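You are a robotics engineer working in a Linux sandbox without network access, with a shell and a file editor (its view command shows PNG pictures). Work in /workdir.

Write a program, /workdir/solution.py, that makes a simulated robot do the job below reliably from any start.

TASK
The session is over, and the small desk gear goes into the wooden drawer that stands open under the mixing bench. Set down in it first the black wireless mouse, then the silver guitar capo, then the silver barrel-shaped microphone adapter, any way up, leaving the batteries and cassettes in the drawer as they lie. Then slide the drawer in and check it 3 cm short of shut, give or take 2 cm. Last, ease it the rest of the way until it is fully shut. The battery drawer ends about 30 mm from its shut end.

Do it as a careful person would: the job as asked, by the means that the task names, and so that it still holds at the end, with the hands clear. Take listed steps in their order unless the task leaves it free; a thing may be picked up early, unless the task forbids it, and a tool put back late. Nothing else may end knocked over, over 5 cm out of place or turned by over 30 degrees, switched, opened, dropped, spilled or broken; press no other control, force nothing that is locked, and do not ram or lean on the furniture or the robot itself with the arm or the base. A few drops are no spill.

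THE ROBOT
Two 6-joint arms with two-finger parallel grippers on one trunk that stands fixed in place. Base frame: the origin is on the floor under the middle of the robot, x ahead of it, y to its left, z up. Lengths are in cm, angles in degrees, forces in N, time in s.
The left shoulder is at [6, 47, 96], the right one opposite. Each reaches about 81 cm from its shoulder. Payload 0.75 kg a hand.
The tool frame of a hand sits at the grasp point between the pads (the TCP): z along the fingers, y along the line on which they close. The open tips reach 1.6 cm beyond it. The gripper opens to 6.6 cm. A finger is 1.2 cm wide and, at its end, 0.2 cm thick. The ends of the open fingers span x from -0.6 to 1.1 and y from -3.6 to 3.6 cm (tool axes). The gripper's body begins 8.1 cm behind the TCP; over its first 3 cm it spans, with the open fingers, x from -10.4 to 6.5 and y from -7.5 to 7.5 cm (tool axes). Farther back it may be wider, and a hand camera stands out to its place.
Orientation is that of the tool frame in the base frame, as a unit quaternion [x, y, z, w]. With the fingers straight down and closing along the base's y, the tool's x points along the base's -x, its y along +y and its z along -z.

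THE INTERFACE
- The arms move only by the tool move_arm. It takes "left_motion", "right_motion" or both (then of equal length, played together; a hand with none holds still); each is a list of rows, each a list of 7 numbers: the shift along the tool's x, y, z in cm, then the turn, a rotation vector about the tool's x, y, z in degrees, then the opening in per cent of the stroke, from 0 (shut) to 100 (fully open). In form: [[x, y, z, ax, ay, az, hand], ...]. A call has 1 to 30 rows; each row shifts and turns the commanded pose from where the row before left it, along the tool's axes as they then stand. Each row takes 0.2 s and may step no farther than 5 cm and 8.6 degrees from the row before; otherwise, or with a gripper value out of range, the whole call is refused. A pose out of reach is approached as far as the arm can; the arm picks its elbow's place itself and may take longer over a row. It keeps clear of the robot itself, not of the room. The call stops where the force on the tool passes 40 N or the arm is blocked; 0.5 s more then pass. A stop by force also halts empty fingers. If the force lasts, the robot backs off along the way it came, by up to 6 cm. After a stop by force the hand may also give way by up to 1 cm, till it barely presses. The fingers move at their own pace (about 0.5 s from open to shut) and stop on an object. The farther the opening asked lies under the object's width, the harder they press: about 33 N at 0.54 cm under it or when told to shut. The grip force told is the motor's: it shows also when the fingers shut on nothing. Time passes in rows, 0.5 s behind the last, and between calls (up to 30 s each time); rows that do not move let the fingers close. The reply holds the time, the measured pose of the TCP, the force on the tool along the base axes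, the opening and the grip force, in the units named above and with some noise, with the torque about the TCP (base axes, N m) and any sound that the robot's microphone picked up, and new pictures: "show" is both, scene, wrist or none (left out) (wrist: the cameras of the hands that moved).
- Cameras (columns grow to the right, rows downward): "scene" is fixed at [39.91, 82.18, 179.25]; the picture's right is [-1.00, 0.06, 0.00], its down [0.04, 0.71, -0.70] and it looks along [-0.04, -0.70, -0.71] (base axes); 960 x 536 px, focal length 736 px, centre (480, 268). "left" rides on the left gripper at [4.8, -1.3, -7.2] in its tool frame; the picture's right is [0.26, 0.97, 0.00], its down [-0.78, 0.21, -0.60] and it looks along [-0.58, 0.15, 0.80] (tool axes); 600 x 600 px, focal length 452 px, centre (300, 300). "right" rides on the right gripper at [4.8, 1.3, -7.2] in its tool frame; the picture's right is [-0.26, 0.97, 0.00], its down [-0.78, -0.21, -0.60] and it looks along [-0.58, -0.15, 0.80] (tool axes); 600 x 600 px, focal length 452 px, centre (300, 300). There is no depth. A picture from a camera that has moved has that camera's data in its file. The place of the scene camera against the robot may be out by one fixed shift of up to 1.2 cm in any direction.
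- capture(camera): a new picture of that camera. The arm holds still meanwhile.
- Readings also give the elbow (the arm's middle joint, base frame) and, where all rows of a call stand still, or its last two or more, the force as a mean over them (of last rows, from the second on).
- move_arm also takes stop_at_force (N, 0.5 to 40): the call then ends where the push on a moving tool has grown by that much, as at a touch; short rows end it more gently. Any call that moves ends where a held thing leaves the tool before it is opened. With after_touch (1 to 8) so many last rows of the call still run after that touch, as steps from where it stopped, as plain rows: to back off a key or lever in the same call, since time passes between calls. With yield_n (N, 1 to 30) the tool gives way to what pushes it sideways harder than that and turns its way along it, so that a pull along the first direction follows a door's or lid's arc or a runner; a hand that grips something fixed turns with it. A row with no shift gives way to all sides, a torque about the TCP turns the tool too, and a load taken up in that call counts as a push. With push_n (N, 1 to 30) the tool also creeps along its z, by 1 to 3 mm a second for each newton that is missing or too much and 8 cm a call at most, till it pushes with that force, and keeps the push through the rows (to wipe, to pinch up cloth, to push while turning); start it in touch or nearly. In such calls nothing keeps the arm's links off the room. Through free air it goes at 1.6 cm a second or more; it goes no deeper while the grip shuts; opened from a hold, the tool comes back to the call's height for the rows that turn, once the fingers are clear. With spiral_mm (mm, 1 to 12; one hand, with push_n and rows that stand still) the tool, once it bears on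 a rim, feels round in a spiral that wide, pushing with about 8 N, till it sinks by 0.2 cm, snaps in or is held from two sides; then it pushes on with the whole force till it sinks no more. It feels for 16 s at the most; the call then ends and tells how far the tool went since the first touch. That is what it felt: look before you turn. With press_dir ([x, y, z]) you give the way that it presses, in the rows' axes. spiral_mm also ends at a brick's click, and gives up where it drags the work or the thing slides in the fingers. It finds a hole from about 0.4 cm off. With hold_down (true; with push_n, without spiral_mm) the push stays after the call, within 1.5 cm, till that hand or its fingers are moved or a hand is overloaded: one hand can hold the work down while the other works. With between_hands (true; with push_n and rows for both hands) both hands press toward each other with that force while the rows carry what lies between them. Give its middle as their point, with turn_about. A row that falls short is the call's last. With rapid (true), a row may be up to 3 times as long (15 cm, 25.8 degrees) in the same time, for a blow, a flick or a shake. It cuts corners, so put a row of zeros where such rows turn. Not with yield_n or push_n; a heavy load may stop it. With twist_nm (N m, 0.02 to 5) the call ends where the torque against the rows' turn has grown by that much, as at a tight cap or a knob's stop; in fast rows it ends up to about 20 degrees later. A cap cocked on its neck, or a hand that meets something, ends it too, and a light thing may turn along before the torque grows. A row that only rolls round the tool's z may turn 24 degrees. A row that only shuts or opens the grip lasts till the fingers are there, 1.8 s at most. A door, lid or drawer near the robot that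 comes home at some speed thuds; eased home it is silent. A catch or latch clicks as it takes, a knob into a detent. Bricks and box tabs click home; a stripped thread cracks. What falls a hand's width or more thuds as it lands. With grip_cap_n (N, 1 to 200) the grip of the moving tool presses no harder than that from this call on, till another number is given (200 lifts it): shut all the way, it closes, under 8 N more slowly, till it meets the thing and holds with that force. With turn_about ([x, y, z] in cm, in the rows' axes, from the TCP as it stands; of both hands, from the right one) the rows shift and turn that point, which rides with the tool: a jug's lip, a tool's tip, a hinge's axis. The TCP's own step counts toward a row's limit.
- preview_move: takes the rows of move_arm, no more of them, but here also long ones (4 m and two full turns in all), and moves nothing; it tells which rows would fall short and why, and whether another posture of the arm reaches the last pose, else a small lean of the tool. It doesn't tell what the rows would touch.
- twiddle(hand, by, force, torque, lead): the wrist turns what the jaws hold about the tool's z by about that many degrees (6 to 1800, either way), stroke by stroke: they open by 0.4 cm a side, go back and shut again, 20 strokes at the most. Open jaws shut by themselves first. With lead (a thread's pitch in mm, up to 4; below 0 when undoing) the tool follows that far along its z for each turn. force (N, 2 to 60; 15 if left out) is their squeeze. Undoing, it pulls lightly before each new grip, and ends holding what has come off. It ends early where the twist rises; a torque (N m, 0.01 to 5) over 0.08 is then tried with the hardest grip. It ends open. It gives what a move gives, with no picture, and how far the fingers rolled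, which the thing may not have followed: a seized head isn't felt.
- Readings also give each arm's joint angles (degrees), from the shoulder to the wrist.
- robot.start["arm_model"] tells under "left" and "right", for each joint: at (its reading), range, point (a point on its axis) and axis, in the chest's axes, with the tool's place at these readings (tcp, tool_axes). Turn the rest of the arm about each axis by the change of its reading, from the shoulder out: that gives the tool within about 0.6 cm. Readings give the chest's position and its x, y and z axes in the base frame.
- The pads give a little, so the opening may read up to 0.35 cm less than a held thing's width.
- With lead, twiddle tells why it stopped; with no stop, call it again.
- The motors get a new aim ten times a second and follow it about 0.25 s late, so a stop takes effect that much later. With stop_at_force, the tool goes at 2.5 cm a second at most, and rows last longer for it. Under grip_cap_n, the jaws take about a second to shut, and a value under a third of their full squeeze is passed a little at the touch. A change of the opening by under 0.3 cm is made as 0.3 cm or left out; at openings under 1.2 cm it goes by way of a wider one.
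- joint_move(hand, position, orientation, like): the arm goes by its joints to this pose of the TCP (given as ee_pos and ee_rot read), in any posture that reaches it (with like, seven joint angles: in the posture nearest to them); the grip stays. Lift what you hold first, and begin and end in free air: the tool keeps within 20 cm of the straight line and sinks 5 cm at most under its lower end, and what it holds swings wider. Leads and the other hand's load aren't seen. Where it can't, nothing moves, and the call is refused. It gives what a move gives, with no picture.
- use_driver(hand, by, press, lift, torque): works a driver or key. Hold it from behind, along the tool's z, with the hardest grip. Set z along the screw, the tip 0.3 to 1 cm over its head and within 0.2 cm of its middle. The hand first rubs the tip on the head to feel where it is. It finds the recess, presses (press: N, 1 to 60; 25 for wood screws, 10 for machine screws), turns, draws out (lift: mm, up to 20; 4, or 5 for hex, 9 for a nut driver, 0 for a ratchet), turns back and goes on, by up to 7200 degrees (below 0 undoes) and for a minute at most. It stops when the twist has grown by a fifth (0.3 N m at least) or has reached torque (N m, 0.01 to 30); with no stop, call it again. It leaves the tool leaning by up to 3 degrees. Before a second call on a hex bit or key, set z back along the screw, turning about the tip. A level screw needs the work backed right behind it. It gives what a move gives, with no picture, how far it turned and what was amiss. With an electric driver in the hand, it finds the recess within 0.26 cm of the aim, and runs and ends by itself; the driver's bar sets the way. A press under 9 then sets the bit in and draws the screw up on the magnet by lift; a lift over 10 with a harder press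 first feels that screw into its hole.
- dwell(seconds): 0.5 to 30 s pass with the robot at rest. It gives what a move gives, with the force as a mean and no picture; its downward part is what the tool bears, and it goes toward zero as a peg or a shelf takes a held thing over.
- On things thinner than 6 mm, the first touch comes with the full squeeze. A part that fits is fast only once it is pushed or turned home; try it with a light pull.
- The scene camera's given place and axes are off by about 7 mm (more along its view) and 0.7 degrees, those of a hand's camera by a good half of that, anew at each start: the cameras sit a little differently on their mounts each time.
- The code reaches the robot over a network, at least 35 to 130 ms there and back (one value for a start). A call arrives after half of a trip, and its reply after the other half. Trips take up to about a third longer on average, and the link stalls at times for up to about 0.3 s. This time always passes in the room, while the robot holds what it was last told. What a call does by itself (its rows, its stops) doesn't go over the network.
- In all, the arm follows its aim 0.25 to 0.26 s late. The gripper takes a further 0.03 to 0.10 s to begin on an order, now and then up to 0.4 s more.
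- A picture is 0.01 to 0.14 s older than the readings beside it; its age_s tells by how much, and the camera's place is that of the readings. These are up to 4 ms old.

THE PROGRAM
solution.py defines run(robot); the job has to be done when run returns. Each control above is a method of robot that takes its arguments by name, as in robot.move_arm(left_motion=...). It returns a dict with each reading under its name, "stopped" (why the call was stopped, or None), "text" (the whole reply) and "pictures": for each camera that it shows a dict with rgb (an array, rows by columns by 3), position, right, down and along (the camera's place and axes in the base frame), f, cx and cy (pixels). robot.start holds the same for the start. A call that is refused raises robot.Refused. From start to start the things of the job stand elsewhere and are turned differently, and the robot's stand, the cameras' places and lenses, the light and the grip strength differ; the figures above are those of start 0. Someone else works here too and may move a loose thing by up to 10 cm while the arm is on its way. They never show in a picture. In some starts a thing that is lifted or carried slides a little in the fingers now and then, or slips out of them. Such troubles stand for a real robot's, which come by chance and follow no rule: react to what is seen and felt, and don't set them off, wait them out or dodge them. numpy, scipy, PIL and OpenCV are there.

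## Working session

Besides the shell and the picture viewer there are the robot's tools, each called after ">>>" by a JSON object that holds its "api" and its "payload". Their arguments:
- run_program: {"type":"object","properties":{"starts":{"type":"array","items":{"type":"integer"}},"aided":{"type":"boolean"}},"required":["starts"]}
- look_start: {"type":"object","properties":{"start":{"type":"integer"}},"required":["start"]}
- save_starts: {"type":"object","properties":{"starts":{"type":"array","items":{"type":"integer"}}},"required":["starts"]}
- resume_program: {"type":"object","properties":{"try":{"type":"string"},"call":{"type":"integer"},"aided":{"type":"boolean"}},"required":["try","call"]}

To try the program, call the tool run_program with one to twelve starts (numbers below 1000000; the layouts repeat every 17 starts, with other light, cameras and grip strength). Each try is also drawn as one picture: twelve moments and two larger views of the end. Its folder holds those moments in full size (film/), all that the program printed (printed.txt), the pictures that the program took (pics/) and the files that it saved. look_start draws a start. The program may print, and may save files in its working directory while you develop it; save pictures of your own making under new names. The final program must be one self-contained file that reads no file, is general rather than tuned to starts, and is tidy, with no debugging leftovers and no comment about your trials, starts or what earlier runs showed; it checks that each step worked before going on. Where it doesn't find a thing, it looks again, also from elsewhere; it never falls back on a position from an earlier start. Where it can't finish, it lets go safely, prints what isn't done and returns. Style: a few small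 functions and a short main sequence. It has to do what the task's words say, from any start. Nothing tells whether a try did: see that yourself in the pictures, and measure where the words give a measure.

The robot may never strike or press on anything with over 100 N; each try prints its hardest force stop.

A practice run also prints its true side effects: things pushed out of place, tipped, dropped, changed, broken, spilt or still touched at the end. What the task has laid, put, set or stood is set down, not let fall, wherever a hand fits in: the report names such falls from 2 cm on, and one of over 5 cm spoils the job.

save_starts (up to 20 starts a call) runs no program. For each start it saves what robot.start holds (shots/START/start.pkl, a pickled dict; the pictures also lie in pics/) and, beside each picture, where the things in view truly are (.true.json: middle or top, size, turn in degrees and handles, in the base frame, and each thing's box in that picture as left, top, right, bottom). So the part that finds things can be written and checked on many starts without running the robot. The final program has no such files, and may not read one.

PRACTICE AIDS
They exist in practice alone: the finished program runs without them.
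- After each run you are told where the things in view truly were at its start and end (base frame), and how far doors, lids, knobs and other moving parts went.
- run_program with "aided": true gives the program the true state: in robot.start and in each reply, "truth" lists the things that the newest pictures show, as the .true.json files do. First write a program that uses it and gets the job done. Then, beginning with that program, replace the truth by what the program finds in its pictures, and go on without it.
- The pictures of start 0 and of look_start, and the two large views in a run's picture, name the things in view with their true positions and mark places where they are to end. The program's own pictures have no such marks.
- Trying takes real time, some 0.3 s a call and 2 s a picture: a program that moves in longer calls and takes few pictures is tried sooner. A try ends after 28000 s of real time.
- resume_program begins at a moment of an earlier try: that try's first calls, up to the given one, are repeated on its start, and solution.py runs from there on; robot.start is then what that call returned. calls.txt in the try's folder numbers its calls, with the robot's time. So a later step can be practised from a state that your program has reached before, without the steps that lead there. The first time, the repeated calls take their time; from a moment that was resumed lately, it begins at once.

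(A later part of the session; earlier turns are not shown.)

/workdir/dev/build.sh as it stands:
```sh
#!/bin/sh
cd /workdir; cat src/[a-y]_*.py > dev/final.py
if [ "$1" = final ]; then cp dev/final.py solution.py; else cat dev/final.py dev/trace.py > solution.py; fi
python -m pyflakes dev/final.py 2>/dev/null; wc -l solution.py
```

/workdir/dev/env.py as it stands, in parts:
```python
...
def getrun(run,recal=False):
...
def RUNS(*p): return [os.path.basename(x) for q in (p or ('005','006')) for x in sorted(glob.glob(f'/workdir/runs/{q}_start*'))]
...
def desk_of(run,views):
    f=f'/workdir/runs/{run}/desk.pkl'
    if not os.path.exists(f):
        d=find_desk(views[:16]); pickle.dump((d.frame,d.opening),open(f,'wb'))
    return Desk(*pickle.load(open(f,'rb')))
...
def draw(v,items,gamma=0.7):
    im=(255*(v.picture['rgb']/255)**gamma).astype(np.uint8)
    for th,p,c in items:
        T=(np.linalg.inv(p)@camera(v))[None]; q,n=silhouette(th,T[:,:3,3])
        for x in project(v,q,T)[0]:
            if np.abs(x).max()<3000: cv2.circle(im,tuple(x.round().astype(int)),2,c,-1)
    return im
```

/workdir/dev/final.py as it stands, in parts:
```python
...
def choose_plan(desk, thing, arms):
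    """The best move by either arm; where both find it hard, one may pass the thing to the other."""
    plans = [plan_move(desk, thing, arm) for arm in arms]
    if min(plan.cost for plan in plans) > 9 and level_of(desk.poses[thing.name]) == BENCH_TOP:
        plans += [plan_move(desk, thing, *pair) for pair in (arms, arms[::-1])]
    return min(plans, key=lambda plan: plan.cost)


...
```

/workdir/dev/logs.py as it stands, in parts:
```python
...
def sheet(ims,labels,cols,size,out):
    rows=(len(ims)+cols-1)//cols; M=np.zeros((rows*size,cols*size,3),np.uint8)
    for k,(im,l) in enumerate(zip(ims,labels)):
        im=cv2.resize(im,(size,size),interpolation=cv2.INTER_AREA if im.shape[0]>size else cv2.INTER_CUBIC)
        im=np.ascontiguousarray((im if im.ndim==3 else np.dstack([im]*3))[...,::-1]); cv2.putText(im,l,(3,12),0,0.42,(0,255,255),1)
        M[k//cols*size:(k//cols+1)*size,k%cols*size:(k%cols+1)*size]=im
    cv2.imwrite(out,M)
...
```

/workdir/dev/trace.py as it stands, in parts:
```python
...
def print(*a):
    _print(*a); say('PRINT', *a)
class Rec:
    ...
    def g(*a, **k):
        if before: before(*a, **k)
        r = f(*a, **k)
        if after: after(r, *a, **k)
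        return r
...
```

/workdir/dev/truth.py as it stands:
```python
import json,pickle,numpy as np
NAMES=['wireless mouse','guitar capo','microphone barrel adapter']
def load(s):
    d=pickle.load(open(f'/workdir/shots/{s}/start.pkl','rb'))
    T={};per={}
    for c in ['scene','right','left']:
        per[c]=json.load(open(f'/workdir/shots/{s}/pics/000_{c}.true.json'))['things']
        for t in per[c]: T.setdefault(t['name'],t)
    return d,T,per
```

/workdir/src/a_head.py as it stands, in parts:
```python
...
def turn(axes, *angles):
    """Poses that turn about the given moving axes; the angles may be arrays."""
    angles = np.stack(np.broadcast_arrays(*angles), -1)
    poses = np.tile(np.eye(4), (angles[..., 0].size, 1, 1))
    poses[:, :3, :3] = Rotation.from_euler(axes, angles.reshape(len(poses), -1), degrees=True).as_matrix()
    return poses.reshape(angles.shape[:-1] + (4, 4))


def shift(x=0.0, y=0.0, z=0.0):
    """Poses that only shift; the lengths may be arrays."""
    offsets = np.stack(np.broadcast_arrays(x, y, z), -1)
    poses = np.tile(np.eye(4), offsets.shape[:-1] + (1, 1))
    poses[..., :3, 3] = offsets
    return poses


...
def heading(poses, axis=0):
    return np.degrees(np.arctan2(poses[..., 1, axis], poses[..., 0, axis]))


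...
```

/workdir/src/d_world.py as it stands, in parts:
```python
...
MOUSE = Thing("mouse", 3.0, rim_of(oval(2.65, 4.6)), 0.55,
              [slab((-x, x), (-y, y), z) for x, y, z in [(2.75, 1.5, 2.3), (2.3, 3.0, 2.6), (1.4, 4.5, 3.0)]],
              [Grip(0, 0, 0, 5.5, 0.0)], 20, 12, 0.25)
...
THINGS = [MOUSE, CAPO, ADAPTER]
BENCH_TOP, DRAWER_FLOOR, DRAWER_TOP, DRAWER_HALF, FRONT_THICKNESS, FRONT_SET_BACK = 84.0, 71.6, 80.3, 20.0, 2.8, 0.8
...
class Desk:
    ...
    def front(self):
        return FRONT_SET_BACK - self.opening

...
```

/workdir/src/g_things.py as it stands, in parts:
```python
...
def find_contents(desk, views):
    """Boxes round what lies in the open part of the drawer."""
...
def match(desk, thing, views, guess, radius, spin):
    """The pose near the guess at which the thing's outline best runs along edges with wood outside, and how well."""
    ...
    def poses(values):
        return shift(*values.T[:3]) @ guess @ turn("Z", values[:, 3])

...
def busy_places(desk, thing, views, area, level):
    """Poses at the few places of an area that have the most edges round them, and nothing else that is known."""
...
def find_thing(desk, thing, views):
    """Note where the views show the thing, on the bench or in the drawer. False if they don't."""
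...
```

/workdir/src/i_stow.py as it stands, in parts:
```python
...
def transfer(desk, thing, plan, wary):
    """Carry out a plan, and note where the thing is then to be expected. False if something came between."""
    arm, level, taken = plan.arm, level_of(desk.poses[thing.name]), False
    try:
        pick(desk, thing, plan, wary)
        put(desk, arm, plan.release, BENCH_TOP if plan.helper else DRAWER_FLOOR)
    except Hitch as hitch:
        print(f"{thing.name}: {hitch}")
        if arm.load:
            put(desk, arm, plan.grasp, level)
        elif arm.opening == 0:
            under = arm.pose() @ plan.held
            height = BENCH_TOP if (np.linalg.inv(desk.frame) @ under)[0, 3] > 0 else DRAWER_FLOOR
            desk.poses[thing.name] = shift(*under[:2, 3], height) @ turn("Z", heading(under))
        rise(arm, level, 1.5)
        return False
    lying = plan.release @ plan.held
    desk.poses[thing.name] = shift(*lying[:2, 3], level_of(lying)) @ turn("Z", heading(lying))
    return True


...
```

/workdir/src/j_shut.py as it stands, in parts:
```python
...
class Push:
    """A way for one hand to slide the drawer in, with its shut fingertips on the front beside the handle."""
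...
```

```bash
cd /workdir && cat dev/env.py dev/logs.py && cat > dev/s1.py <<'EOF'
import sys; sys.path.insert(0,'dev')
from env import *
import time
for name in RUNS[:3]:
    r = getrun(name)
    print(name, type(r), len(r))
    break
EOF
python dev/s1.py
```

```text
import sys,glob,time; sys.path.insert(0,'/workdir/dev')
from scipy.optimize import minimize
import os
for _f in sorted(glob.glob('/workdir/src/[a-y]_*.py')): exec(compile(open(_f).read(),_f,'exec'))
from truth import load,NAMES
np.set_printoptions(precision=1,suppress=True,linewidth=170)
def true_desk(T):
    tr=T['battery drawer tray']
    desk=Desk(shift(*tr['top'][:2])@turn('Z',tr['yaw']+90),22.0)
    desk.contents=[Solid(desk.frame,[(-16.5,0),(-0.9,19),(0,DRAWER_FLOOR+1.4)])]
    for th,n in zip(THINGS,NAMES):
        if n in T: desk.poses[th.name]=shift(*T[n]['centre'][:2],84.0)@turn('Z',T[n]['yaw'])
    return desk
def ypr(P):
    a=Rotation.from_matrix(P[:3,:3]@np.diag([-1,1,-1])).as_euler('ZXY',degrees=True); return np.array([a[0],-a[2],a[1]])
import pickle
from logs import readlog,sheet
def getrun(run,recal=False):
    start,V=readlog(run)
    class R: pass
    R.start=start
    arms=[Arm(R,x) for x in('left','right')]; views=[]
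    for v in V:
        if v['side']=='scene': views.append(None); continue
        a=arms[v['side']=='right']; a.reply=v['reply']; views.append(View(a,a.read_joints(),a.width(),v['picture']))
    f=f'/workdir/runs/{run}/cal.npy'
    if recal or not os.path.exists(f):
        calibrate(arms,views[:16]); np.save(f,[a.error for a in arms])
    arms[0].error,arms[1].error=np.load(f)
    s=int(run.split('start')[1])%17; tr=load(s)[1]['battery drawer tray']
    return arms,views,V,shift(*tr['top'][:2])@turn('Z',tr['yaw']+90)
def RUNS(*p): return [os.path.basename(x) for q in (p or ('005','006')) for x in sorted(glob.glob(f'/workdir/runs/{q}_start*'))]
def tpose(v,thing):
    n=NAMES[THINGS.index(thing)]
    for t in v['truth'] or []:
        if t['name']==n: return shift(*t['centre'][:2],84.0 if t['centre'][2]>82 else DRAWER_FLOOR)@turn('Z',t['yaw']),t
    return None,None

def desk_of(run,views):
    f=f'/workdir/runs/{run}/desk.pkl'
    if not os.path.exists(f):
        d=find_desk(views[:16]); pickle.dump((d.frame,d.opening),open(f,'wb'))
    return Desk(*pickle.load(open(f,'rb')))
import warnings; warnings.simplefilter('ignore')
def draw(v,items,gamma=0.7):
    im=(255*(v.picture['rgb']/255)**gamma).astype(np.uint8)
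    for th,p,c in items:
        T=(np.linalg.inv(p)@camera(v))[None]; q,n=silhouette(th,T[:,:3,3])
        for x in project(v,q,T)[0]:
            if np.abs(x).max()<3000: cv2.circle(im,tuple(x.round().astype(int)),2,c,-1)
    return im
import pickle,cv2,numpy as np
def readlog(run):
    """list of dicts: tag, side, joints, picture, truth"""
    L=pickle.load(open(f'/workdir/runs/{run}/log.pkl','rb')); out=[]; last=L[0][2]; tag='survey'
    for name,kw,rep in L[1:]:
        if name=='say':
            if kw.startswith('look') or kw.startswith('scene'): tag=kw
        elif name=='capture':
            c=kw['camera']; out.append(dict(tag=tag,side=c,reply=last,picture=rep['pictures'][c],truth=rep.get('truth')))
        else: last=rep
    return L[0][2],out
def sheet(ims,labels,cols,size,out):
    rows=(len(ims)+cols-1)//cols; M=np.zeros((rows*size,cols*size,3),np.uint8)
    for k,(im,l) in enumerate(zip(ims,labels)):
        im=cv2.resize(im,(size,size),interpolation=cv2.INTER_AREA if im.shape[0]>size else cv2.INTER_CUBIC)
        im=np.ascontiguousarray((im if im.ndim==3 else np.dstack([im]*3))[...,::-1]); cv2.putText(im,l,(3,12),0,0.42,(0,255,255),1)
        M[k//cols*size:(k//cols+1)*size,k%cols*size:(k%cols+1)*size]=im
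    cv2.imwrite(out,M)
if __name__=='__main__':
    import sys
    _,V=readlog(sys.argv[1]); V=[(i,v) for i,v in enumerate(V) if v['side']!='scene' and eval(sys.argv[2],dict(i=i,t=v['tag']))]
    sheet([v['picture']['rgb'] for i,v in V],['%d %s %s'%(i,v['side'][0],v['tag']) for i,v in V],int(sys.argv[3]),int(sys.argv[4]),'/workdir/dev/m1.png')Traceback (most recent call last):
  File "/workdir/dev/s1.py", line 4, in <module>
    for name in RUNS[:3]:
                ~~~~^^^^
TypeError: 'function' object is not subscriptable
```

```bash
cd /workdir && sed -i 's/arm, level, taken = plan.arm, level_of(desk.poses\[thing.name\]), False/arm, level = plan.arm, level_of(desk.poses[thing.name])/' src/i_stow.py && dev/build.sh && cat > dev/s1.py <<'EOF'
import sys; sys.path.insert(0,'dev')
from env import *
for name in RUNS()[:2]:
    arms,views,V,fr = getrun(name)
    desk=desk_of(name,views); t=time.time()
    desk.contents=find_contents(desk,views[:16])
    print([find_thing(desk,th,views[:16]) for th in THINGS],time.time()-t)
    for th in THINGS: print(th.name, desk.poses[th.name][:3,3], heading(desk.poses[th.name]))
    t=time.time()
    for a in arms:
        p=Push(desk,a); print(a.side,p.cost,p.values,time.time()-t)
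    p=choose_plan(desk,MOUSE,arms); print(p.cost,time.time()-t)
EOF
python dev/s1.py
```

```text
1045 solution.py
[True, True, True] 8.650034427642822
mouse [60.2 19.5 84. ] -32.89966537647384
capo [ 64.2 -11.4  84. ] 72.08614188405814
adapter [ 66.6 -20.   84. ] -173.04780111187773
left 2.2335081506425576 [15.  77.1 -0.   5.  -0.5 61.7] 0.556715726852417
right 2.363290605076154 [-10.1  77.3  -2.3   6.1  -3.7  58.9] 1.1264011859893799
7.665284096281226 4.7652692794799805
[True, True, True] 9.998645782470703
mouse [64.4 27.7 84. ] 83.04255110538594
capo [60.  -4.5 84. ] -135.73860269048197
adapter [ 69.  -14.2  84. ] 75.93622979044717
left 1.9112396914588665 [10.2 77.1 -2.8  5.   0.2 61.5] 0.6067943572998047
right 1.90330876798867 [-10.7  77.1   0.2   5.    0.1  61.6] 1.196702480316162
1.9324899569517338 4.910643815994263
```

>>> {"api": "run_program", "payload": {"starts": [23,25]}}

```text
start 23: the program ran to its end; ended at 230 s after 93 calls; force stops 0; side effects: none; picture: runs/010_start23/film.png
truly, at the start (base frame, cm): wireless mouse middle [69.0, 18.1, 85.5], turned -108.0 degrees; battery drawer tray top [54.8, 2.0, 71.6], turned -90.0 degrees; guitar capo middle [64.9, -10.5, 84.6], turned -145.0 degrees; microphone barrel adapter middle [61.4, -20.2, 84.9], turned 13.0 degrees; battery drawer middle [49.0, 2.0, 73.6], slid to 22.0 (shut 0.0, open 30.0); rechargeable cell middle [39.5, 3.8, 72.3], turned -81.0 degrees; rechargeable cell middle [42.9, 4.3, 72.3], turned -81.0 degrees; rechargeable cell middle [46.0, 4.0, 72.3], turned -93.0 degrees; arranger keyboard pitch bend lever middle [44.0, -45.0, 74.1], turned to -0.0 degrees (shut 0.0, open 42.0); rechargeable cell middle [49.2, 4.3, 72.3], turned -83.0 degrees
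truly, at the end (base frame, cm): wireless mouse middle [49.2, -7.2, 73.1], turned -136.0 degrees; battery drawer tray top [54.8, 2.0, 71.6], turned -90.0 degrees; guitar capo middle [64.9, -10.5, 84.6], turned -145.0 degrees; microphone barrel adapter middle [61.4, -20.2, 84.9], turned 13.0 degrees; battery drawer middle [49.0, 2.0, 73.6], slid to 22.0 (shut 0.0, open 30.0); arranger keyboard octave two d key middle [43.1, -53.6, 74.3], turned to -0.0 degrees (shut 0.0, open 3.0); arranger keyboard octave two c key middle [43.7, -51.2, 74.3], turned to -0.0 degrees (shut 0.0, open 3.0); arranger keyboard octave two e key middle [43.7, -56.0, 74.3], turned to -0.0 degrees (shut 0.0, open 3.0); arranger keyboard octave two c sharp key middle [46.7, -52.5, 75.2], turned to -0.0 degrees (shut 0.0, open 3.0); arranger keyboard pitch bend lever middle [44.0, -45.0, 74.1], turned to -0.0 degrees (shut 0.0, open 42.0); arranger keyboard octave two d sharp key middle [46.7, -54.7, 75.2], turned to -0.0 degrees (shut 0.0, open 3.0); arranger keyboard octave two f key middle [43.7, -57.9, 74.3], turned to -0.0 degrees (shut 0.0, open 3.0); arranger keyboard octave two g key middle [43.1, -60.3, 74.3], turned to -0.0 degrees (shut 0.0, open 3.0); arranger keyboard octave two f sharp key middle [46.7, -59.2, 75.2], turned to -0.0 degrees (shut 0.0, open 3.0); arranger keyboard octave two a key middle [43.1, -62.6, 74.3], turned to -0.0 degrees (shut 0.0, open 3.0); arranger keyboard octave two g sharp key middle [46.7, -61.4, 75.2], turned to -0.0 degrees (shut 0.0, open 3.0)
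truly, parts that move: battery drawer slides from 0 (shut) to 300 (open) mm: 220 at the start, 220 to 220 on the way, 220 at the end; arranger keyboard pitch bend lever turns from 0 (shut) to 42 (open) degrees: -0 at the start, -0 to -0 on the way, -0 at the end; arranger keyboard octave two d key turns from 0 (shut) to 3 (open) degrees: -0 at the start, -0 to -0 on the way, -0 at the end; arranger keyboard octave two c key turns from 0 (shut) to 3 (open) degrees: -0 at the start, -0 to -0 on the way, -0 at the end; arranger keyboard octave two e key turns from 0 (shut) to 3 (open) degrees: -0 at the start, -0 to -0 on the way, -0 at the end; arranger keyboard octave two c sharp key turns from 0 (shut) to 3 (open) degrees: -0 at the start, -0 to -0 on the way, -0 at the end; arranger keyboard octave two d sharp key turns from 0 (shut) to 3 (open) degrees: -0 at the start, -0 to -0 on the way, -0 at the end; arranger keyboard octave two f key turns from 0 (shut) to 3 (open) degrees: -0 at the start, -0 to -0 on the way, -0 at the end
Stopped: the fingers cannot get at it. Not done: setting the mouse down in the drawer, setting the capo down in the drawer, setting the adapter down in the drawer, checking the drawer, shutting it.

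start 25: the program ran to its end; ended at 551 s after 261 calls; force stops 0; side effects: none; picture: runs/010_start25/film.png
truly, at the start (base frame, cm): wireless mouse middle [55.8, 29.5, 85.5], turned -108.0 degrees; battery drawer tray top [49.8, 2.0, 71.6], turned -90.0 degrees; guitar capo middle [64.3, -10.5, 84.6], turned 83.0 degrees; microphone barrel adapter middle [57.1, -18.5, 84.9], turned 80.0 degrees; battery drawer middle [44.0, 2.0, 73.6], slid to 22.0 (shut 0.0, open 30.0); rechargeable cell middle [38.2, 18.2, 72.3], turned -101.0 degrees; rechargeable cell middle [34.8, 17.7, 72.3], turned -94.0 degrees; rechargeable cell middle [41.4, 18.0, 72.3], turned -85.0 degrees; rechargeable cell middle [44.7, 17.9, 72.3], turned -81.0 degrees; rechargeable cell middle [34.5, 3.8, 72.3], turned -81.0 degrees; rechargeable cell middle [34.7, 11.3, 72.3], turned -90.0 degrees; rechargeable cell middle [37.9, 11.2, 72.3], turned -81.0 degrees; rechargeable cell middle [37.9, 4.3, 72.3], turned -81.0 degrees; rechargeable cell middle [41.5, 11.3, 72.3], turned -94.0 degrees; rechargeable cell middle [41.0, 4.0, 72.3], turned -93.0 degrees; rechargeable cell middle [47.8, 17.8, 72.3], turned -82.0 degrees
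truly, at the end (base frame, cm): battery drawer middle [65.6, 2.0, 73.6], slid to 0.43 (shut 0.0, open 30.0); arranger keyboard octave two c key middle [38.7, -51.2, 74.3], turned to -0.0 degrees (shut 0.0, open 3.0); arranger keyboard octave two d key middle [38.1, -53.6, 74.3], turned to -0.0 degrees (shut 0.0, open 3.0); arranger keyboard octave two c sharp key middle [41.7, -52.5, 75.2], turned to -0.0 degrees (shut 0.0, open 3.0); arranger keyboard octave two d sharp key middle [41.7, -54.7, 75.2], turned to -0.0 degrees (shut 0.0, open 3.0); arranger keyboard octave two e key middle [38.7, -56.0, 74.3], turned to -0.0 degrees (shut 0.0, open 3.0); arranger keyboard pitch bend lever middle [39.0, -45.0, 74.1], turned to -0.0 degrees (shut 0.0, open 42.0); arranger keyboard octave two f key middle [38.7, -57.9, 74.3], turned to -0.0 degrees (shut 0.0, open 3.0); arranger keyboard octave two f sharp key middle [41.7, -59.2, 75.2], turned to -0.0 degrees (shut 0.0, open 3.0); arranger keyboard octave two g key middle [38.1, -60.3, 74.3], turned to -0.0 degrees (shut 0.0, open 3.0); arranger keyboard octave two g sharp key middle [41.7, -61.4, 75.2], turned to -0.0 degrees (shut 0.0, open 3.0); arranger keyboard octave two a key middle [38.1, -62.6, 74.3], turned to -0.0 degrees (shut 0.0, open 3.0); arranger keyboard octave two a sharp key middle [41.7, -63.7, 75.2], turned to -0.0 degrees (shut 0.0, open 3.0); arranger keyboard octave two b key middle [38.7, -64.9, 74.3], turned to -0.0 degrees (shut 0.0, open 3.0); arranger keyboard playback button middle [53.0, -52.3, 76.9], slid to -0.0 (shut 0.0, open 0.3); arranger keyboard record button middle [53.0, -47.5, 76.9], slid to -0.0 (shut 0.0, open 0.3)
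truly, parts that move: battery drawer slides from 0 (shut) to 300 (open) mm: 220 at the start, 4.3 to 220.1 on the way, 4.3 at the end; arranger keyboard octave two c key turns from 0 (shut) to 3 (open) degrees: -0 at the start, -0 to -0 on the way, -0 at the end; arranger keyboard octave two c sharp key turns from 0 (shut) to 3 (open) degrees: -0 at the start, -0 to -0 on the way, -0 at the end; arranger keyboard octave two d key turns from 0 (shut) to 3 (open) degrees: -0 at the start, -0 to -0 on the way, -0 at the end; arranger keyboard pitch bend lever turns from 0 (shut) to 42 (open) degrees: -0 at the start, -0 to -0 on the way, -0 at the end; arranger keyboard octave two d sharp key turns from 0 (shut) to 3 (open) degrees: -0 at the start, -0 to -0 on the way, -0 at the end; arranger keyboard octave two e key turns from 0 (shut) to 3 (open) degrees: -0 at the start, -0 to -0 on the way, -0 at the end; arranger keyboard octave two f key turns from 0 (shut) to 3 (open) degrees: -0 at the start, -0 to -0 on the way, -0 at the end
drawer: halted 2.4 cm short of shut
drawer: shut
```

```bash
cd /workdir && cut -c1-220 runs/010_start23/out.txt; echo; cut -c1-220 runs/010_start25/out.txt
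```

```text
  0     0 look survey
 40    93 pairs 1377 [-1.41  0.25 -0.33  4.63  1.3   0.49  0.08  0.53  0.33  0.63  0.12  0.08] [-0.73  0.08 -0.47  2.01  1.45 -0.34 -0.08 -0.09  0.05  0.11 -0.1  -0.04]
 40    93 desk (54.6 1.7 0.0 0) 22.1
 40    93 contents [array([-16.55,  -1.15,  -0.8 ,  18.8 ])]
 40    93 find mouse (68.1 18.3 84.0 -103) | 0.82(68.1 18.3 83.9 -103) 0.46(66.2 -12.7 83.5 -130) 0.32(58.5 -19.0 83.3 69)
 40    93 find capo (64.5 -10.6 84.0 -145) | 0.71(64.5 -10.6 84.2 -145) 0.50(65.3 -11.1 83.9 -157 flipped) 0.35(60.9 -17.0 84.7 -79)
 40    93 find adapter (60.8 -20.3 84.0 -167) | 0.63(60.8 -20.3 84.4 -167)
 40    93 look at [68.09 18.3  84.  ]
 44   125 find mouse (68.3 18.4 84.0 -106) | 0.81(68.3 18.4 83.8 -106)
 44   125 transfer mouse left  cost 3.0 [-16.  39.  -0.] w 5.5 6.6 -> (48.4 -6.3 71.8 -133) [-43.  37.  -2.] wary
 44   125 look hover mouse
 47   132  hover match 0.77 (68.2 18.6 83.9 -104)
 58   144  feel True [ 0.1   0.01 -0.09] [-3.4  2.  10. ] w 6.58
 60   147  width 5.46 33.3
 75   169  feel True [ 0.24 -0.23 -0.22] [ 2.3 -3.9  6.4] w 5.46
 80   177 look at [48.45 -6.3  71.6 ]
 84   185 find mouse (81.8 -2.4 84.0 -152) | 0.64(81.8 -2.4 84.6 -152) 0.58(58.8 -33.6 84.4 -90) 0.43(75.0 -29.1 84.5 -9)
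 86   203 look at [81.85 -2.45 84.  ]
 91   217 find mouse (82.2 -4.7 84.0 -20) | 0.66(82.2 -4.7 84.5 -20) 0.33(74.5 -12.7 84.4 146)
 91   217 PRINT Stopped: the fingers cannot get at it. Not done: setting the mouse down in the drawer, setting the capo down in the drawer, setting the adapter down in the drawer, checking the drawer, shutting it.
 93   230 end

  0     0 look survey
 41    96 pairs 1366 [-0.3  -0.04 -0.2   0.53  1.54 -0.55 -0.42  0.47  0.37  0.34 -0.28 -0.08] [-0.35 -0.41 -0.09  0.9   1.75 -3.85  0.42 -0.49  0.27 -0.01 -0.06 -0.02]
 41    96 desk (49.6 1.7 0.0 0) 22.1
 41    96 contents [array([-16.63,  -1.03,  -0.8 ,  18.8 ])]
 41    96 find mouse (55.1 29.6 84.0 73) | 0.78(55.1 29.6 83.8 73) 0.48(63.9 -11.4 83.4 -169) 0.36(54.8 -18.5 83.5 166)
 41    96 find capo (64.3 -10.2 84.0 84) | 0.70(64.3 -10.2 84.0 84) 0.53(63.2 -10.1 83.9 82 flipped) 0.39(59.4 -19.8 84.6 166 flipped)
 41    96 find adapter (56.2 -18.5 84.0 80) | 0.62(56.2 -18.5 84.3 80)
 41    96 look at [55.11 29.59 84.  ]
 45   128 find mouse (55.2 29.5 84.0 -107) | 0.74(55.2 29.5 83.7 -107) 0.28(51.7 12.6 83.9 -75) 0.24(63.2 21.4 83.6 154)
 45   128 transfer mouse left  cost 1.9 [-18.  25.   0.] w 5.5 6.6 -> (41.9 -5.4 71.7 -140) [-50.  26.  -2.] wary
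 45   128 look hover mouse
 48   137  hover match 0.73 (55.3 29.5 83.9 -106)
 58   147  feel True [ 0.04  0.06 -0.04] [ 0.6  1.5 17.4] w 6.6
 60   150  width 5.46 32.2
 77   174  feel True [ 0.23 -0.21  0.02] [ 4.5 -6.5  4.9] w 5.46
 82   183 look at [41.87 -5.42 71.6 ]
 86   191 find mouse False | 0.45(33.9 -13.6 71.2 -16)
 86   191 look survey
126   284 find mouse (42.3 -5.6 71.6 39) | 0.68(42.3 -5.6 71.0 39)
126   284 look at [ 64.33 -10.24  84.  ]
131   302 find capo (64.1 -10.4 84.0 82) | 0.77(64.1 -10.4 84.3 82) 0.52(63.1 -9.6 84.2 67 flipped) 0.28(62.6 -24.8 84.0 54 flipped)
131   302 transfer capo right  cost 6.2 [68. 35. -0.] w 1.2 3.6 -> (36.4 -10.4 72.4 -179) [-180.   27.    7.] wary
131   302 look hover capo
134   308  hover match 0.75 (64.7 -9.3 83.8 82)
144   319  feel True [ 0.03 -0.01  0.26] [-24.4 -12.7   7.6] w 3.55
146   321  width 1.1 33.2
166   350  feel True [ 0.18  0.24 -0.95] [ 8.   3.7 16.9] w 1.17
171   357 look at [ 36.43 -10.36  71.6 ]
176   372 find capo (36.3 -10.4 71.6 177) | 0.93(36.3 -10.4 71.4 177) 0.61(35.9 -10.0 71.2 -93 flipped) 0.60(35.8 18.1 71.4 78 flipped)
176   372 look at [ 56.25 -18.46  84.  ]
180   384 find adapter (56.4 -18.4 84.0 -100) | 0.64(56.4 -18.4 84.2 -100) 0.32(56.0 -23.8 83.8 -91)
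180   384 transfer adapter right  cost 2.2 [73. 14. -3.] w 1.8 4.9 -> (44.4 -14.5 71.9 180) [ -0.  16. -13.] wary
180   384 look hover adapter
185   392  hover match 0.60 (56.9 -17.7 83.7 -105)
195   403  feel True [0.11 0.04 0.24] [-3.4 -0.5 11.5] w 4.91
197   405  width 1.65 33.5
209   427  feel True [0.18 0.13 0.07] [-5.2 -5.1 10. ] w 1.65
214   435 look at [ 44.41 -14.49  71.6 ]
218   444 find adapter (44.6 -15.3 71.6 2) | 0.64(44.6 -15.3 71.7 2) 0.37(52.9 -25.9 84.0 15)
218   444 push left 1.9 [10.25 77.09 -1.29  5.    0.04 60.99]
218   444 push right 1.9 [-10.29  77.08   1.03   5.     0.    61.38]
227   471  slide 6.0 reached 6.06
228   474  slide 3.0 reached 2.60
230   479 look at [46.64  1.68 80.3 ]
235   492  seen 2.4
235   492 PRINT drawer: halted 2.4 cm short of shut
245   517  slide 1.8 reached 2.01
252   524  feel True [-0.55  0.02 -0.09] [-24.9  -7.2  10.5] w 0.0
254   528 look at [46.64  1.68 80.3 ]
259   542  seen 0.4
259   542 PRINT drawer: shut
261   551 end
```

View /workdir/runs/010_start25/film.png

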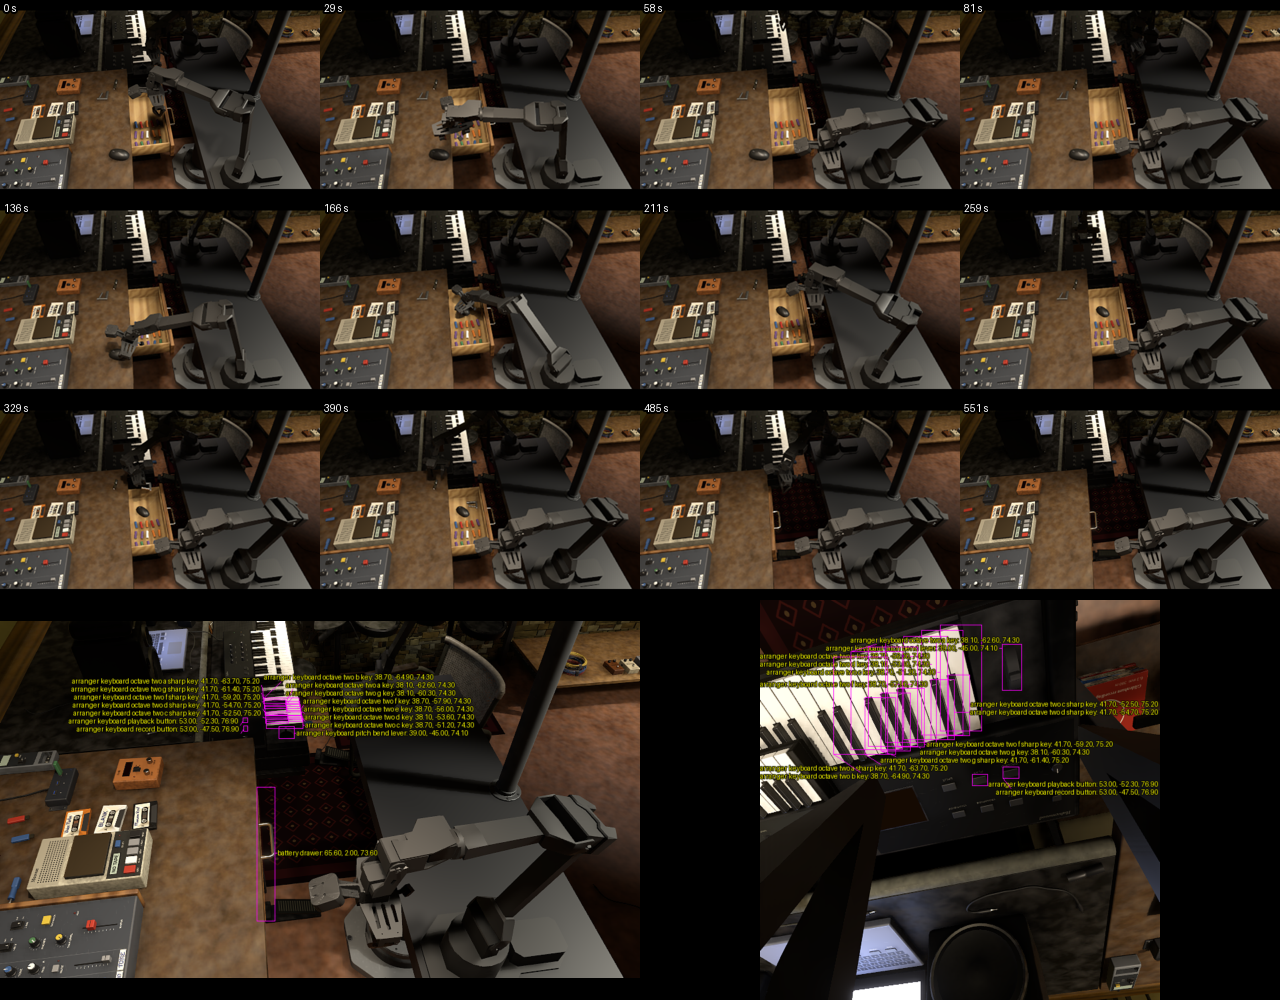

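```bash
cd /workdir && cat > dev/s2.py <<'EOF'
import sys; sys.path.insert(0,'dev')
from env import *
ims=[];lab=[]
for name,idx in(('010_start23',(19,20,21,22)),('010_start25',(19,20,-2,-1))):
    arms,views,V,fr = getrun(name)
    for i in idx: ims.append(draw(views[i],[])); lab.append('%s %d %s'%(name[-2:],i,V[i]['tag']))
sheet(ims,lab,4,400,'dev/m1.png')
L=pickle.load(open('runs/010_start25/log.pkl','rb'))
n=0
for name,kw,rep in L[1:]:
    if name=='say': continue
    n+=1
    if 225<=n<=228 or 243<=n<=254:
        if name=='move_arm': print(n,len(kw['left_motion']),np.round(np.sum(np.array(kw['left_motion'])[:,:3],0),2),rep['left_ee_pos'],rep['left_wrist_force'],rep['left_joint angles'])
EOF
python dev/s2.py
```

```text
Traceback (most recent call last):
  File "/workdir/dev/s2.py", line 14, in <module>
    if name=='move_arm': print(n,len(kw['left_motion']),np.round(np.sum(np.array(kw['left_motion'])[:,:3],0),2),rep['left_ee_pos'],rep['left_wrist_force'],rep['left_joint angles'])
                                     ~~^^^^^^^^^^^^^^^
KeyError: 'left_motion'
```

View /workdir/dev/m1.png

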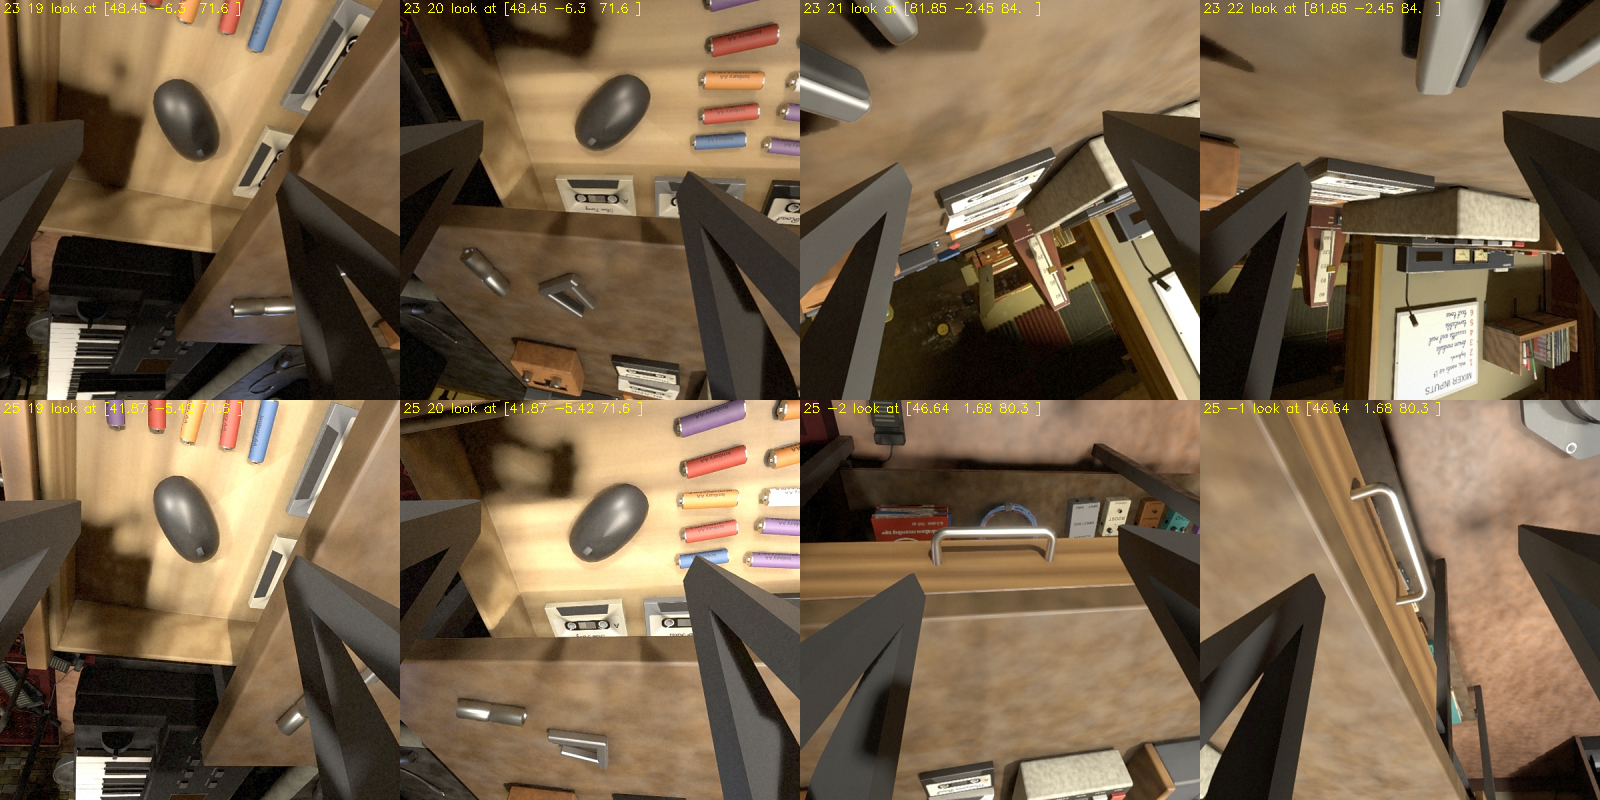

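```bash
cd /workdir && cat > dev/s2.py <<'EOF'
import sys; sys.path.insert(0,'dev')
from env import *
ims=[];lab=[]
for name,idx,g in(('010_start23',(19,20),(48.4,-6.3,-133)),('010_start25',(19,20),(41.9,-5.4,-140))):
    arms,views,V,fr = getrun(name); desk=desk_of(name,views); desk.contents=find_contents(desk,views[:16])
    vs=[views[i] for i in idx]
    floor = [(desk.front() + FRONT_THICKNESS + 0.5, 0), (0.5 - DRAWER_HALF, DRAWER_HALF - 0.5)]
    print([p[:2,3] for p in busy_places(desk,MOUSE,vs,floor,DRAWER_FLOOR)])
    p,s=match(desk,MOUSE,vs,shift(g[0],g[1],DRAWER_FLOOR)@turn('Z',g[2]),3.5,180); print(p[:3,3],heading(p),s)
    for v in vs: ims.append(draw(v,[(MOUSE,p,(0,255,0))])[50:350,150:450]); lab.append(name)
sheet(ims,lab,4,300,'dev/m1.png')
L=pickle.load(open('runs/010_start25/log.pkl','rb'))
n=0
for name,kw,rep in L[1:]:
    if name=='say': continue
    n+=1
    if 225<=n<=228 or 243<=n<=254:
        if name=='move_arm':
            s=list(kw)[0][:-7]; print(n,s,len(kw[s+'_motion']),np.round(np.sum(np.array(kw[s+'_motion'])[:,:3],0),2),rep[s+'_ee_pos'],rep[s+'_wrist_force'],rep[s+'_joint angles'])
EOF
python dev/s2.py
```

```text
[array([41.7, -9.6]), array([ 41.1, -14.2])]
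[48.8 -6.9 71. ] 47.000000000000014 0.7170368830362955
[array([ 34.8, -14.6])]
[42.  -5.6 71.2] -141.04690640222086 0.8155932426452637
226 right 19 [ 1.1 -3.   2.1] [42.47, -16.06, 94.76] [13.3, 12.2, 4.2] [44.6, 37.4, 0.0, 57.4, -10.6, 100.3, -27.8]
244 right 19 [ 0.9 -5.8  2.1] [42.85, -4.61, 93.96] [-9.8, -11.2, -0.3] [51.0, 42.0, 0.0, 49.1, -5.8, 84.3, -31.0]
246 right 30 [ 1.9 -3.2  3.7] [45.78, -8.37, 89.1] [14.0, 20.6, -3.5] [55.5, 36.8, 0.0, 74.9, -38.5, 61.6, 47.0]
247 right 22 [ 2.1  0.7 -0.3] [44.05, -8.12, 88.01] [10.1, 17.8, -5.9] [58.9, 31.0, 0.0, 93.6, -61.6, 45.2, 102.1]
248 right 10 [ 8.  -0.3  6.7] [44.16, -7.42, 79.85] [2.1, 2.1, 5.1] [59.1, 41.2, 0.0, 95.4, -78.1, 39.4, 124.2]
249 right 3 [ 1.9 -0.7  1.1] [43.68, -7.99, 77.58] [-0.8, -1.6, 5.4] [59.1, 43.5, 0.0, 95.7, -78.4, 38.9, 124.7]
250 right 14 [-1.8  0.   2.6] [46.03, -7.99, 76.88] [-11.1, -12.0, 8.6] [58.2, 47.9, 0.0, 93.3, -89.8, 42.6, 133.5]
251 right 4 [-0.9  0.1  0.3] [46.09, -7.85, 76.86] [-24.7, -21.3, 11.9] [58.3, 48.1, 0.0, 92.7, -89.0, 42.8, 132.6]
252 right 4 [-0.8 -0.   0.3] [46.31, -7.78, 76.85] [-25.2, -17.5, 8.9] [58.2, 48.5, 0.0, 92.4, -89.9, 43.1, 133.5]
253 right 3 [-0.8 -0.1  0.1] [46.46, -7.8, 76.84] [-26.3, -15.6, 5.0] [58.1, 48.5, 0.0, 92.2, -89.9, 42.8, 132.7]
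254 right 3 [-0.7 -0.2  0. ] [46.56, -7.8, 76.85] [-24.0, -11.6, 0.7] [57.9, 48.5, 0.0, 92.2, -90.1, 42.7, 133.4]
```

View /workdir/dev/m1.png

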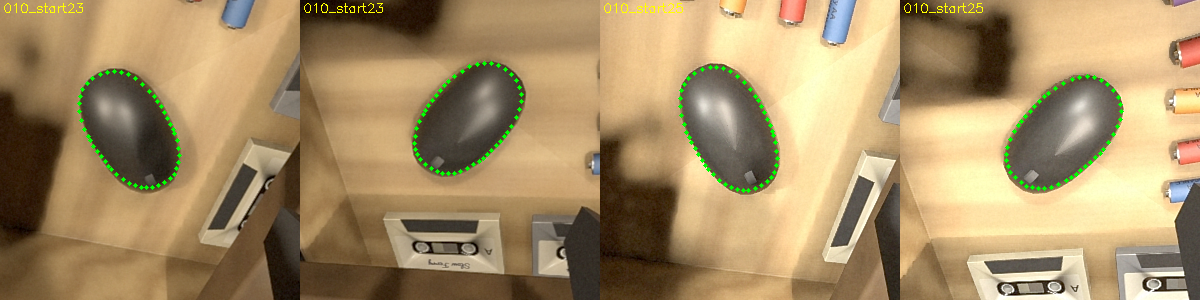

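```bash
cd /workdir && grep -n "def shut" -A28 dev/aided.py | head -70; cat > dev/s3.py <<'EOF'
import pickle,sys,numpy as np
np.set_printoptions(precision=2,suppress=True,linewidth=170)
L=pickle.load(open('runs/%s/log.pkl'%sys.argv[1],'rb'))
C=[(name,kw,rep) for name,kw,rep in L[1:] if name not in('say','found')]
for n,(name,kw,rep) in enumerate(C,1):
    if int(sys.argv[2])<=(n if int(sys.argv[2])>0 else n-len(C))<=int(sys.argv[3]) and name=='move_arm':
        s=list(kw)[0][:-7]; print(n,s[0],len(kw[s+'_motion']),np.round(np.sum(np.array(kw[s+'_motion'])[:,:3],0),2),rep[s+'_ee_pos'],rep[s+'_wrist_force'],rep[s+'_width'],(rep['stopped'] or '')[:40])
EOF
python dev/s3.py 010_start25 222 255; tail -22 runs/006_start3/out.txt | cut -c1-160
```

```text
222 r 3 [ 0.28 -0.79  1.59] [25.78, -8.2, 78.3] [-0.4, -2.1, 4.9] 0.0 
223 r 30 [-13.12   0.56   4.83] [38.11, -7.79, 77.11] [-24.8, -19.1, 11.3] 0.0 
224 r 7 [-1.92  0.02  2.  ] [40.83, -7.67, 76.78] [-25.1, -17.8, 12.0] 0.0 
225 r 6 [-2.18 -0.26  0.67] [42.22, -7.66, 76.78] [-25.5, -14.6, 4.5] 0.0 
226 r 4 [-1.11 -0.22 -0.26] [42.37, -7.73, 76.9] [-23.0, -5.4, -3.0] 0.0 
227 r 2 [-0.91 -0.24 -0.23] [42.76, -7.86, 77.08] [-12.2, 14.0, -11.6] 0.0 
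228 r 13 [-2.18 -0.1   1.88] [46.09, -8.3, 78.94] [-26.9, -13.6, 4.2] 0.0 
229 r 7 [ 3.4   0.2  -2.09] [44.66, -9.4, 77.56] [8.5, 15.2, -10.5] 0.0 
230 r 10 [-7.48  0.45 -6.85] [44.58, -9.54, 87.19] [0.1, -1.0, -9.8] 0.0 
231 r 30 [-0.88  6.49 -4.72] [41.68, -3.05, 94.76] [-16.2, -20.4, -4.1] 6.6 
232 r 9 [ 2.12  3.49 -1.28] [38.98, -0.14, 95.89] [-18.6, -24.1, -7.1] 6.6 
234 r 19 [ 0.93 -5.76  2.08] [42.85, -4.61, 93.96] [-9.8, -11.2, -0.3] 6.6 
236 r 30 [ 1.9  -3.2   3.71] [45.78, -8.37, 89.1] [14.0, 20.6, -3.5] 0.0 
237 r 22 [ 2.14  0.65 -0.3 ] [44.05, -8.12, 88.01] [10.1, 17.8, -5.9] 0.0 
238 r 10 [ 7.97 -0.3   6.71] [44.16, -7.42, 79.85] [2.1, 2.1, 5.1] 0.0 
239 r 3 [ 1.91 -0.7   1.06] [43.68, -7.99, 77.58] [-0.8, -1.6, 5.4] 0.0 
240 r 14 [-1.82  0.04  2.56] [46.03, -7.99, 76.88] [-11.1, -12.0, 8.6] 0.0 
241 r 4 [-0.87  0.13  0.3 ] [46.09, -7.85, 76.86] [-24.7, -21.3, 11.9] 0.0 
242 r 4 [-0.84 -0.02  0.28] [46.31, -7.78, 76.85] [-25.2, -17.5, 8.9] 0.0 
243 r 3 [-0.75 -0.05  0.08] [46.46, -7.8, 76.84] [-26.3, -15.6, 5.0] 0.0 
244 r 3 [-0.66 -0.17  0.02] [46.56, -7.8, 76.85] [-24.0, -11.6, 0.7] 0.0 
245 r 2 [-0.57 -0.08 -0.09] [46.6, -7.79, 76.88] [-21.0, -4.9, -2.6] 0.0 
246 r 4 [-0.33 -0.17 -0.03] [47.46, -7.54, 78.49] [-13.6, 3.2, 0.1] 0.0 
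247 r 3 [ 1.01 -0.47  0.73] [47.49, -7.55, 78.48] [-24.4, -12.0, 10.2] 0.0 
248 r 3 [ 1.02 -0.47  0.72] [47.78, -7.68, 77.78] [-24.8, -11.6, 13.3] 0.0 
249 r 2 [ 0.39 -0.3   0.38] [47.85, -7.86, 77.17] [-22.1, -9.3, 11.0] 0.0 
250 r 2 [-0.12 -0.09  0.11] [47.88, -7.88, 77.13] [-24.3, -8.3, 11.9] 0.0 
251 r 2 [-0.16 -0.1   0.09] [47.93, -7.87, 77.13] [-25.3, -9.7, 12.5] 0.0 
252 r 2 [-0.12 -0.09  0.1 ] [47.97, -7.87, 77.12] [-24.9, -7.2, 10.5] 0.0 
253 r 7 [ 1.76 -0.01 -3.39] [46.1, -10.41, 75.73] [8.6, 11.2, -12.3] 0.0 
254 r 7 [-7.8   0.4  -6.49] [46.21, -10.06, 85.7] [7.7, 9.4, -8.6] 0.0 
255 r 30 [-1.73  6.24 -6.1 ] [42.56, -4.09, 94.76] [-14.3, -21.0, -4.5] 6.6 
look after adapter
 lies [43.2, -16.1, 72.5] 171.0 90 planned [ 43.57 -14.42  72.21] 173.0
push 2.157395137695017 right [-10.31  76.69   0.31   5.     0.04  61.27]
ready tip 24.55 [ 0.    0.07 -0.13] [0.2 1.1 3.6]
at 6 tip 7.63 [-0.07 -0.04 -1.04] [-17.8  -7.9   7.1]
to 3 tip 3.59 [-0.    0.06 -0.89] [-23.8 -14.9   4.2]
to 3 tip 3.06 [ 0.    0.05 -0.31] [-23.7 -13.2   2.4]
look 3
 now 2.83
look front3
to 1 tip 2.19 [-0.04  0.51 -0.66] [-20.4 -13.8  10. ]
more tip 1.96 [-0.03  0.55 -0.64] [-23.6 -13.9  10.8]
more tip 1.67 [-0.02  0.56 -0.63] [-22.1 -12.8   9.9]
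more tip 1.18 [ 0.01  0.56 -0.65] [-23.6 -13.5   9.3]
more tip 0.82 [ 0.03  0.53 -0.63] [-23.8 -12.2  10. ]
more tip 0.4 [ 0.05  0.54 -0.58] [-23.5 -13.6  10. ]
more tip 0.15 [ 0.07  0.52 -0.57] [-25.8 -13.8   9.6]
   STOP stopped in row 2 (right hand): the force on the tool passed its limit at 40 N (the readings are from after the stop); the commanded pose is now the meas
more tip 0.23 [ 0.07  0.58 -0.58] [-2.6 -0.7  0.8]
look 0
 now -0.0
look front0
```

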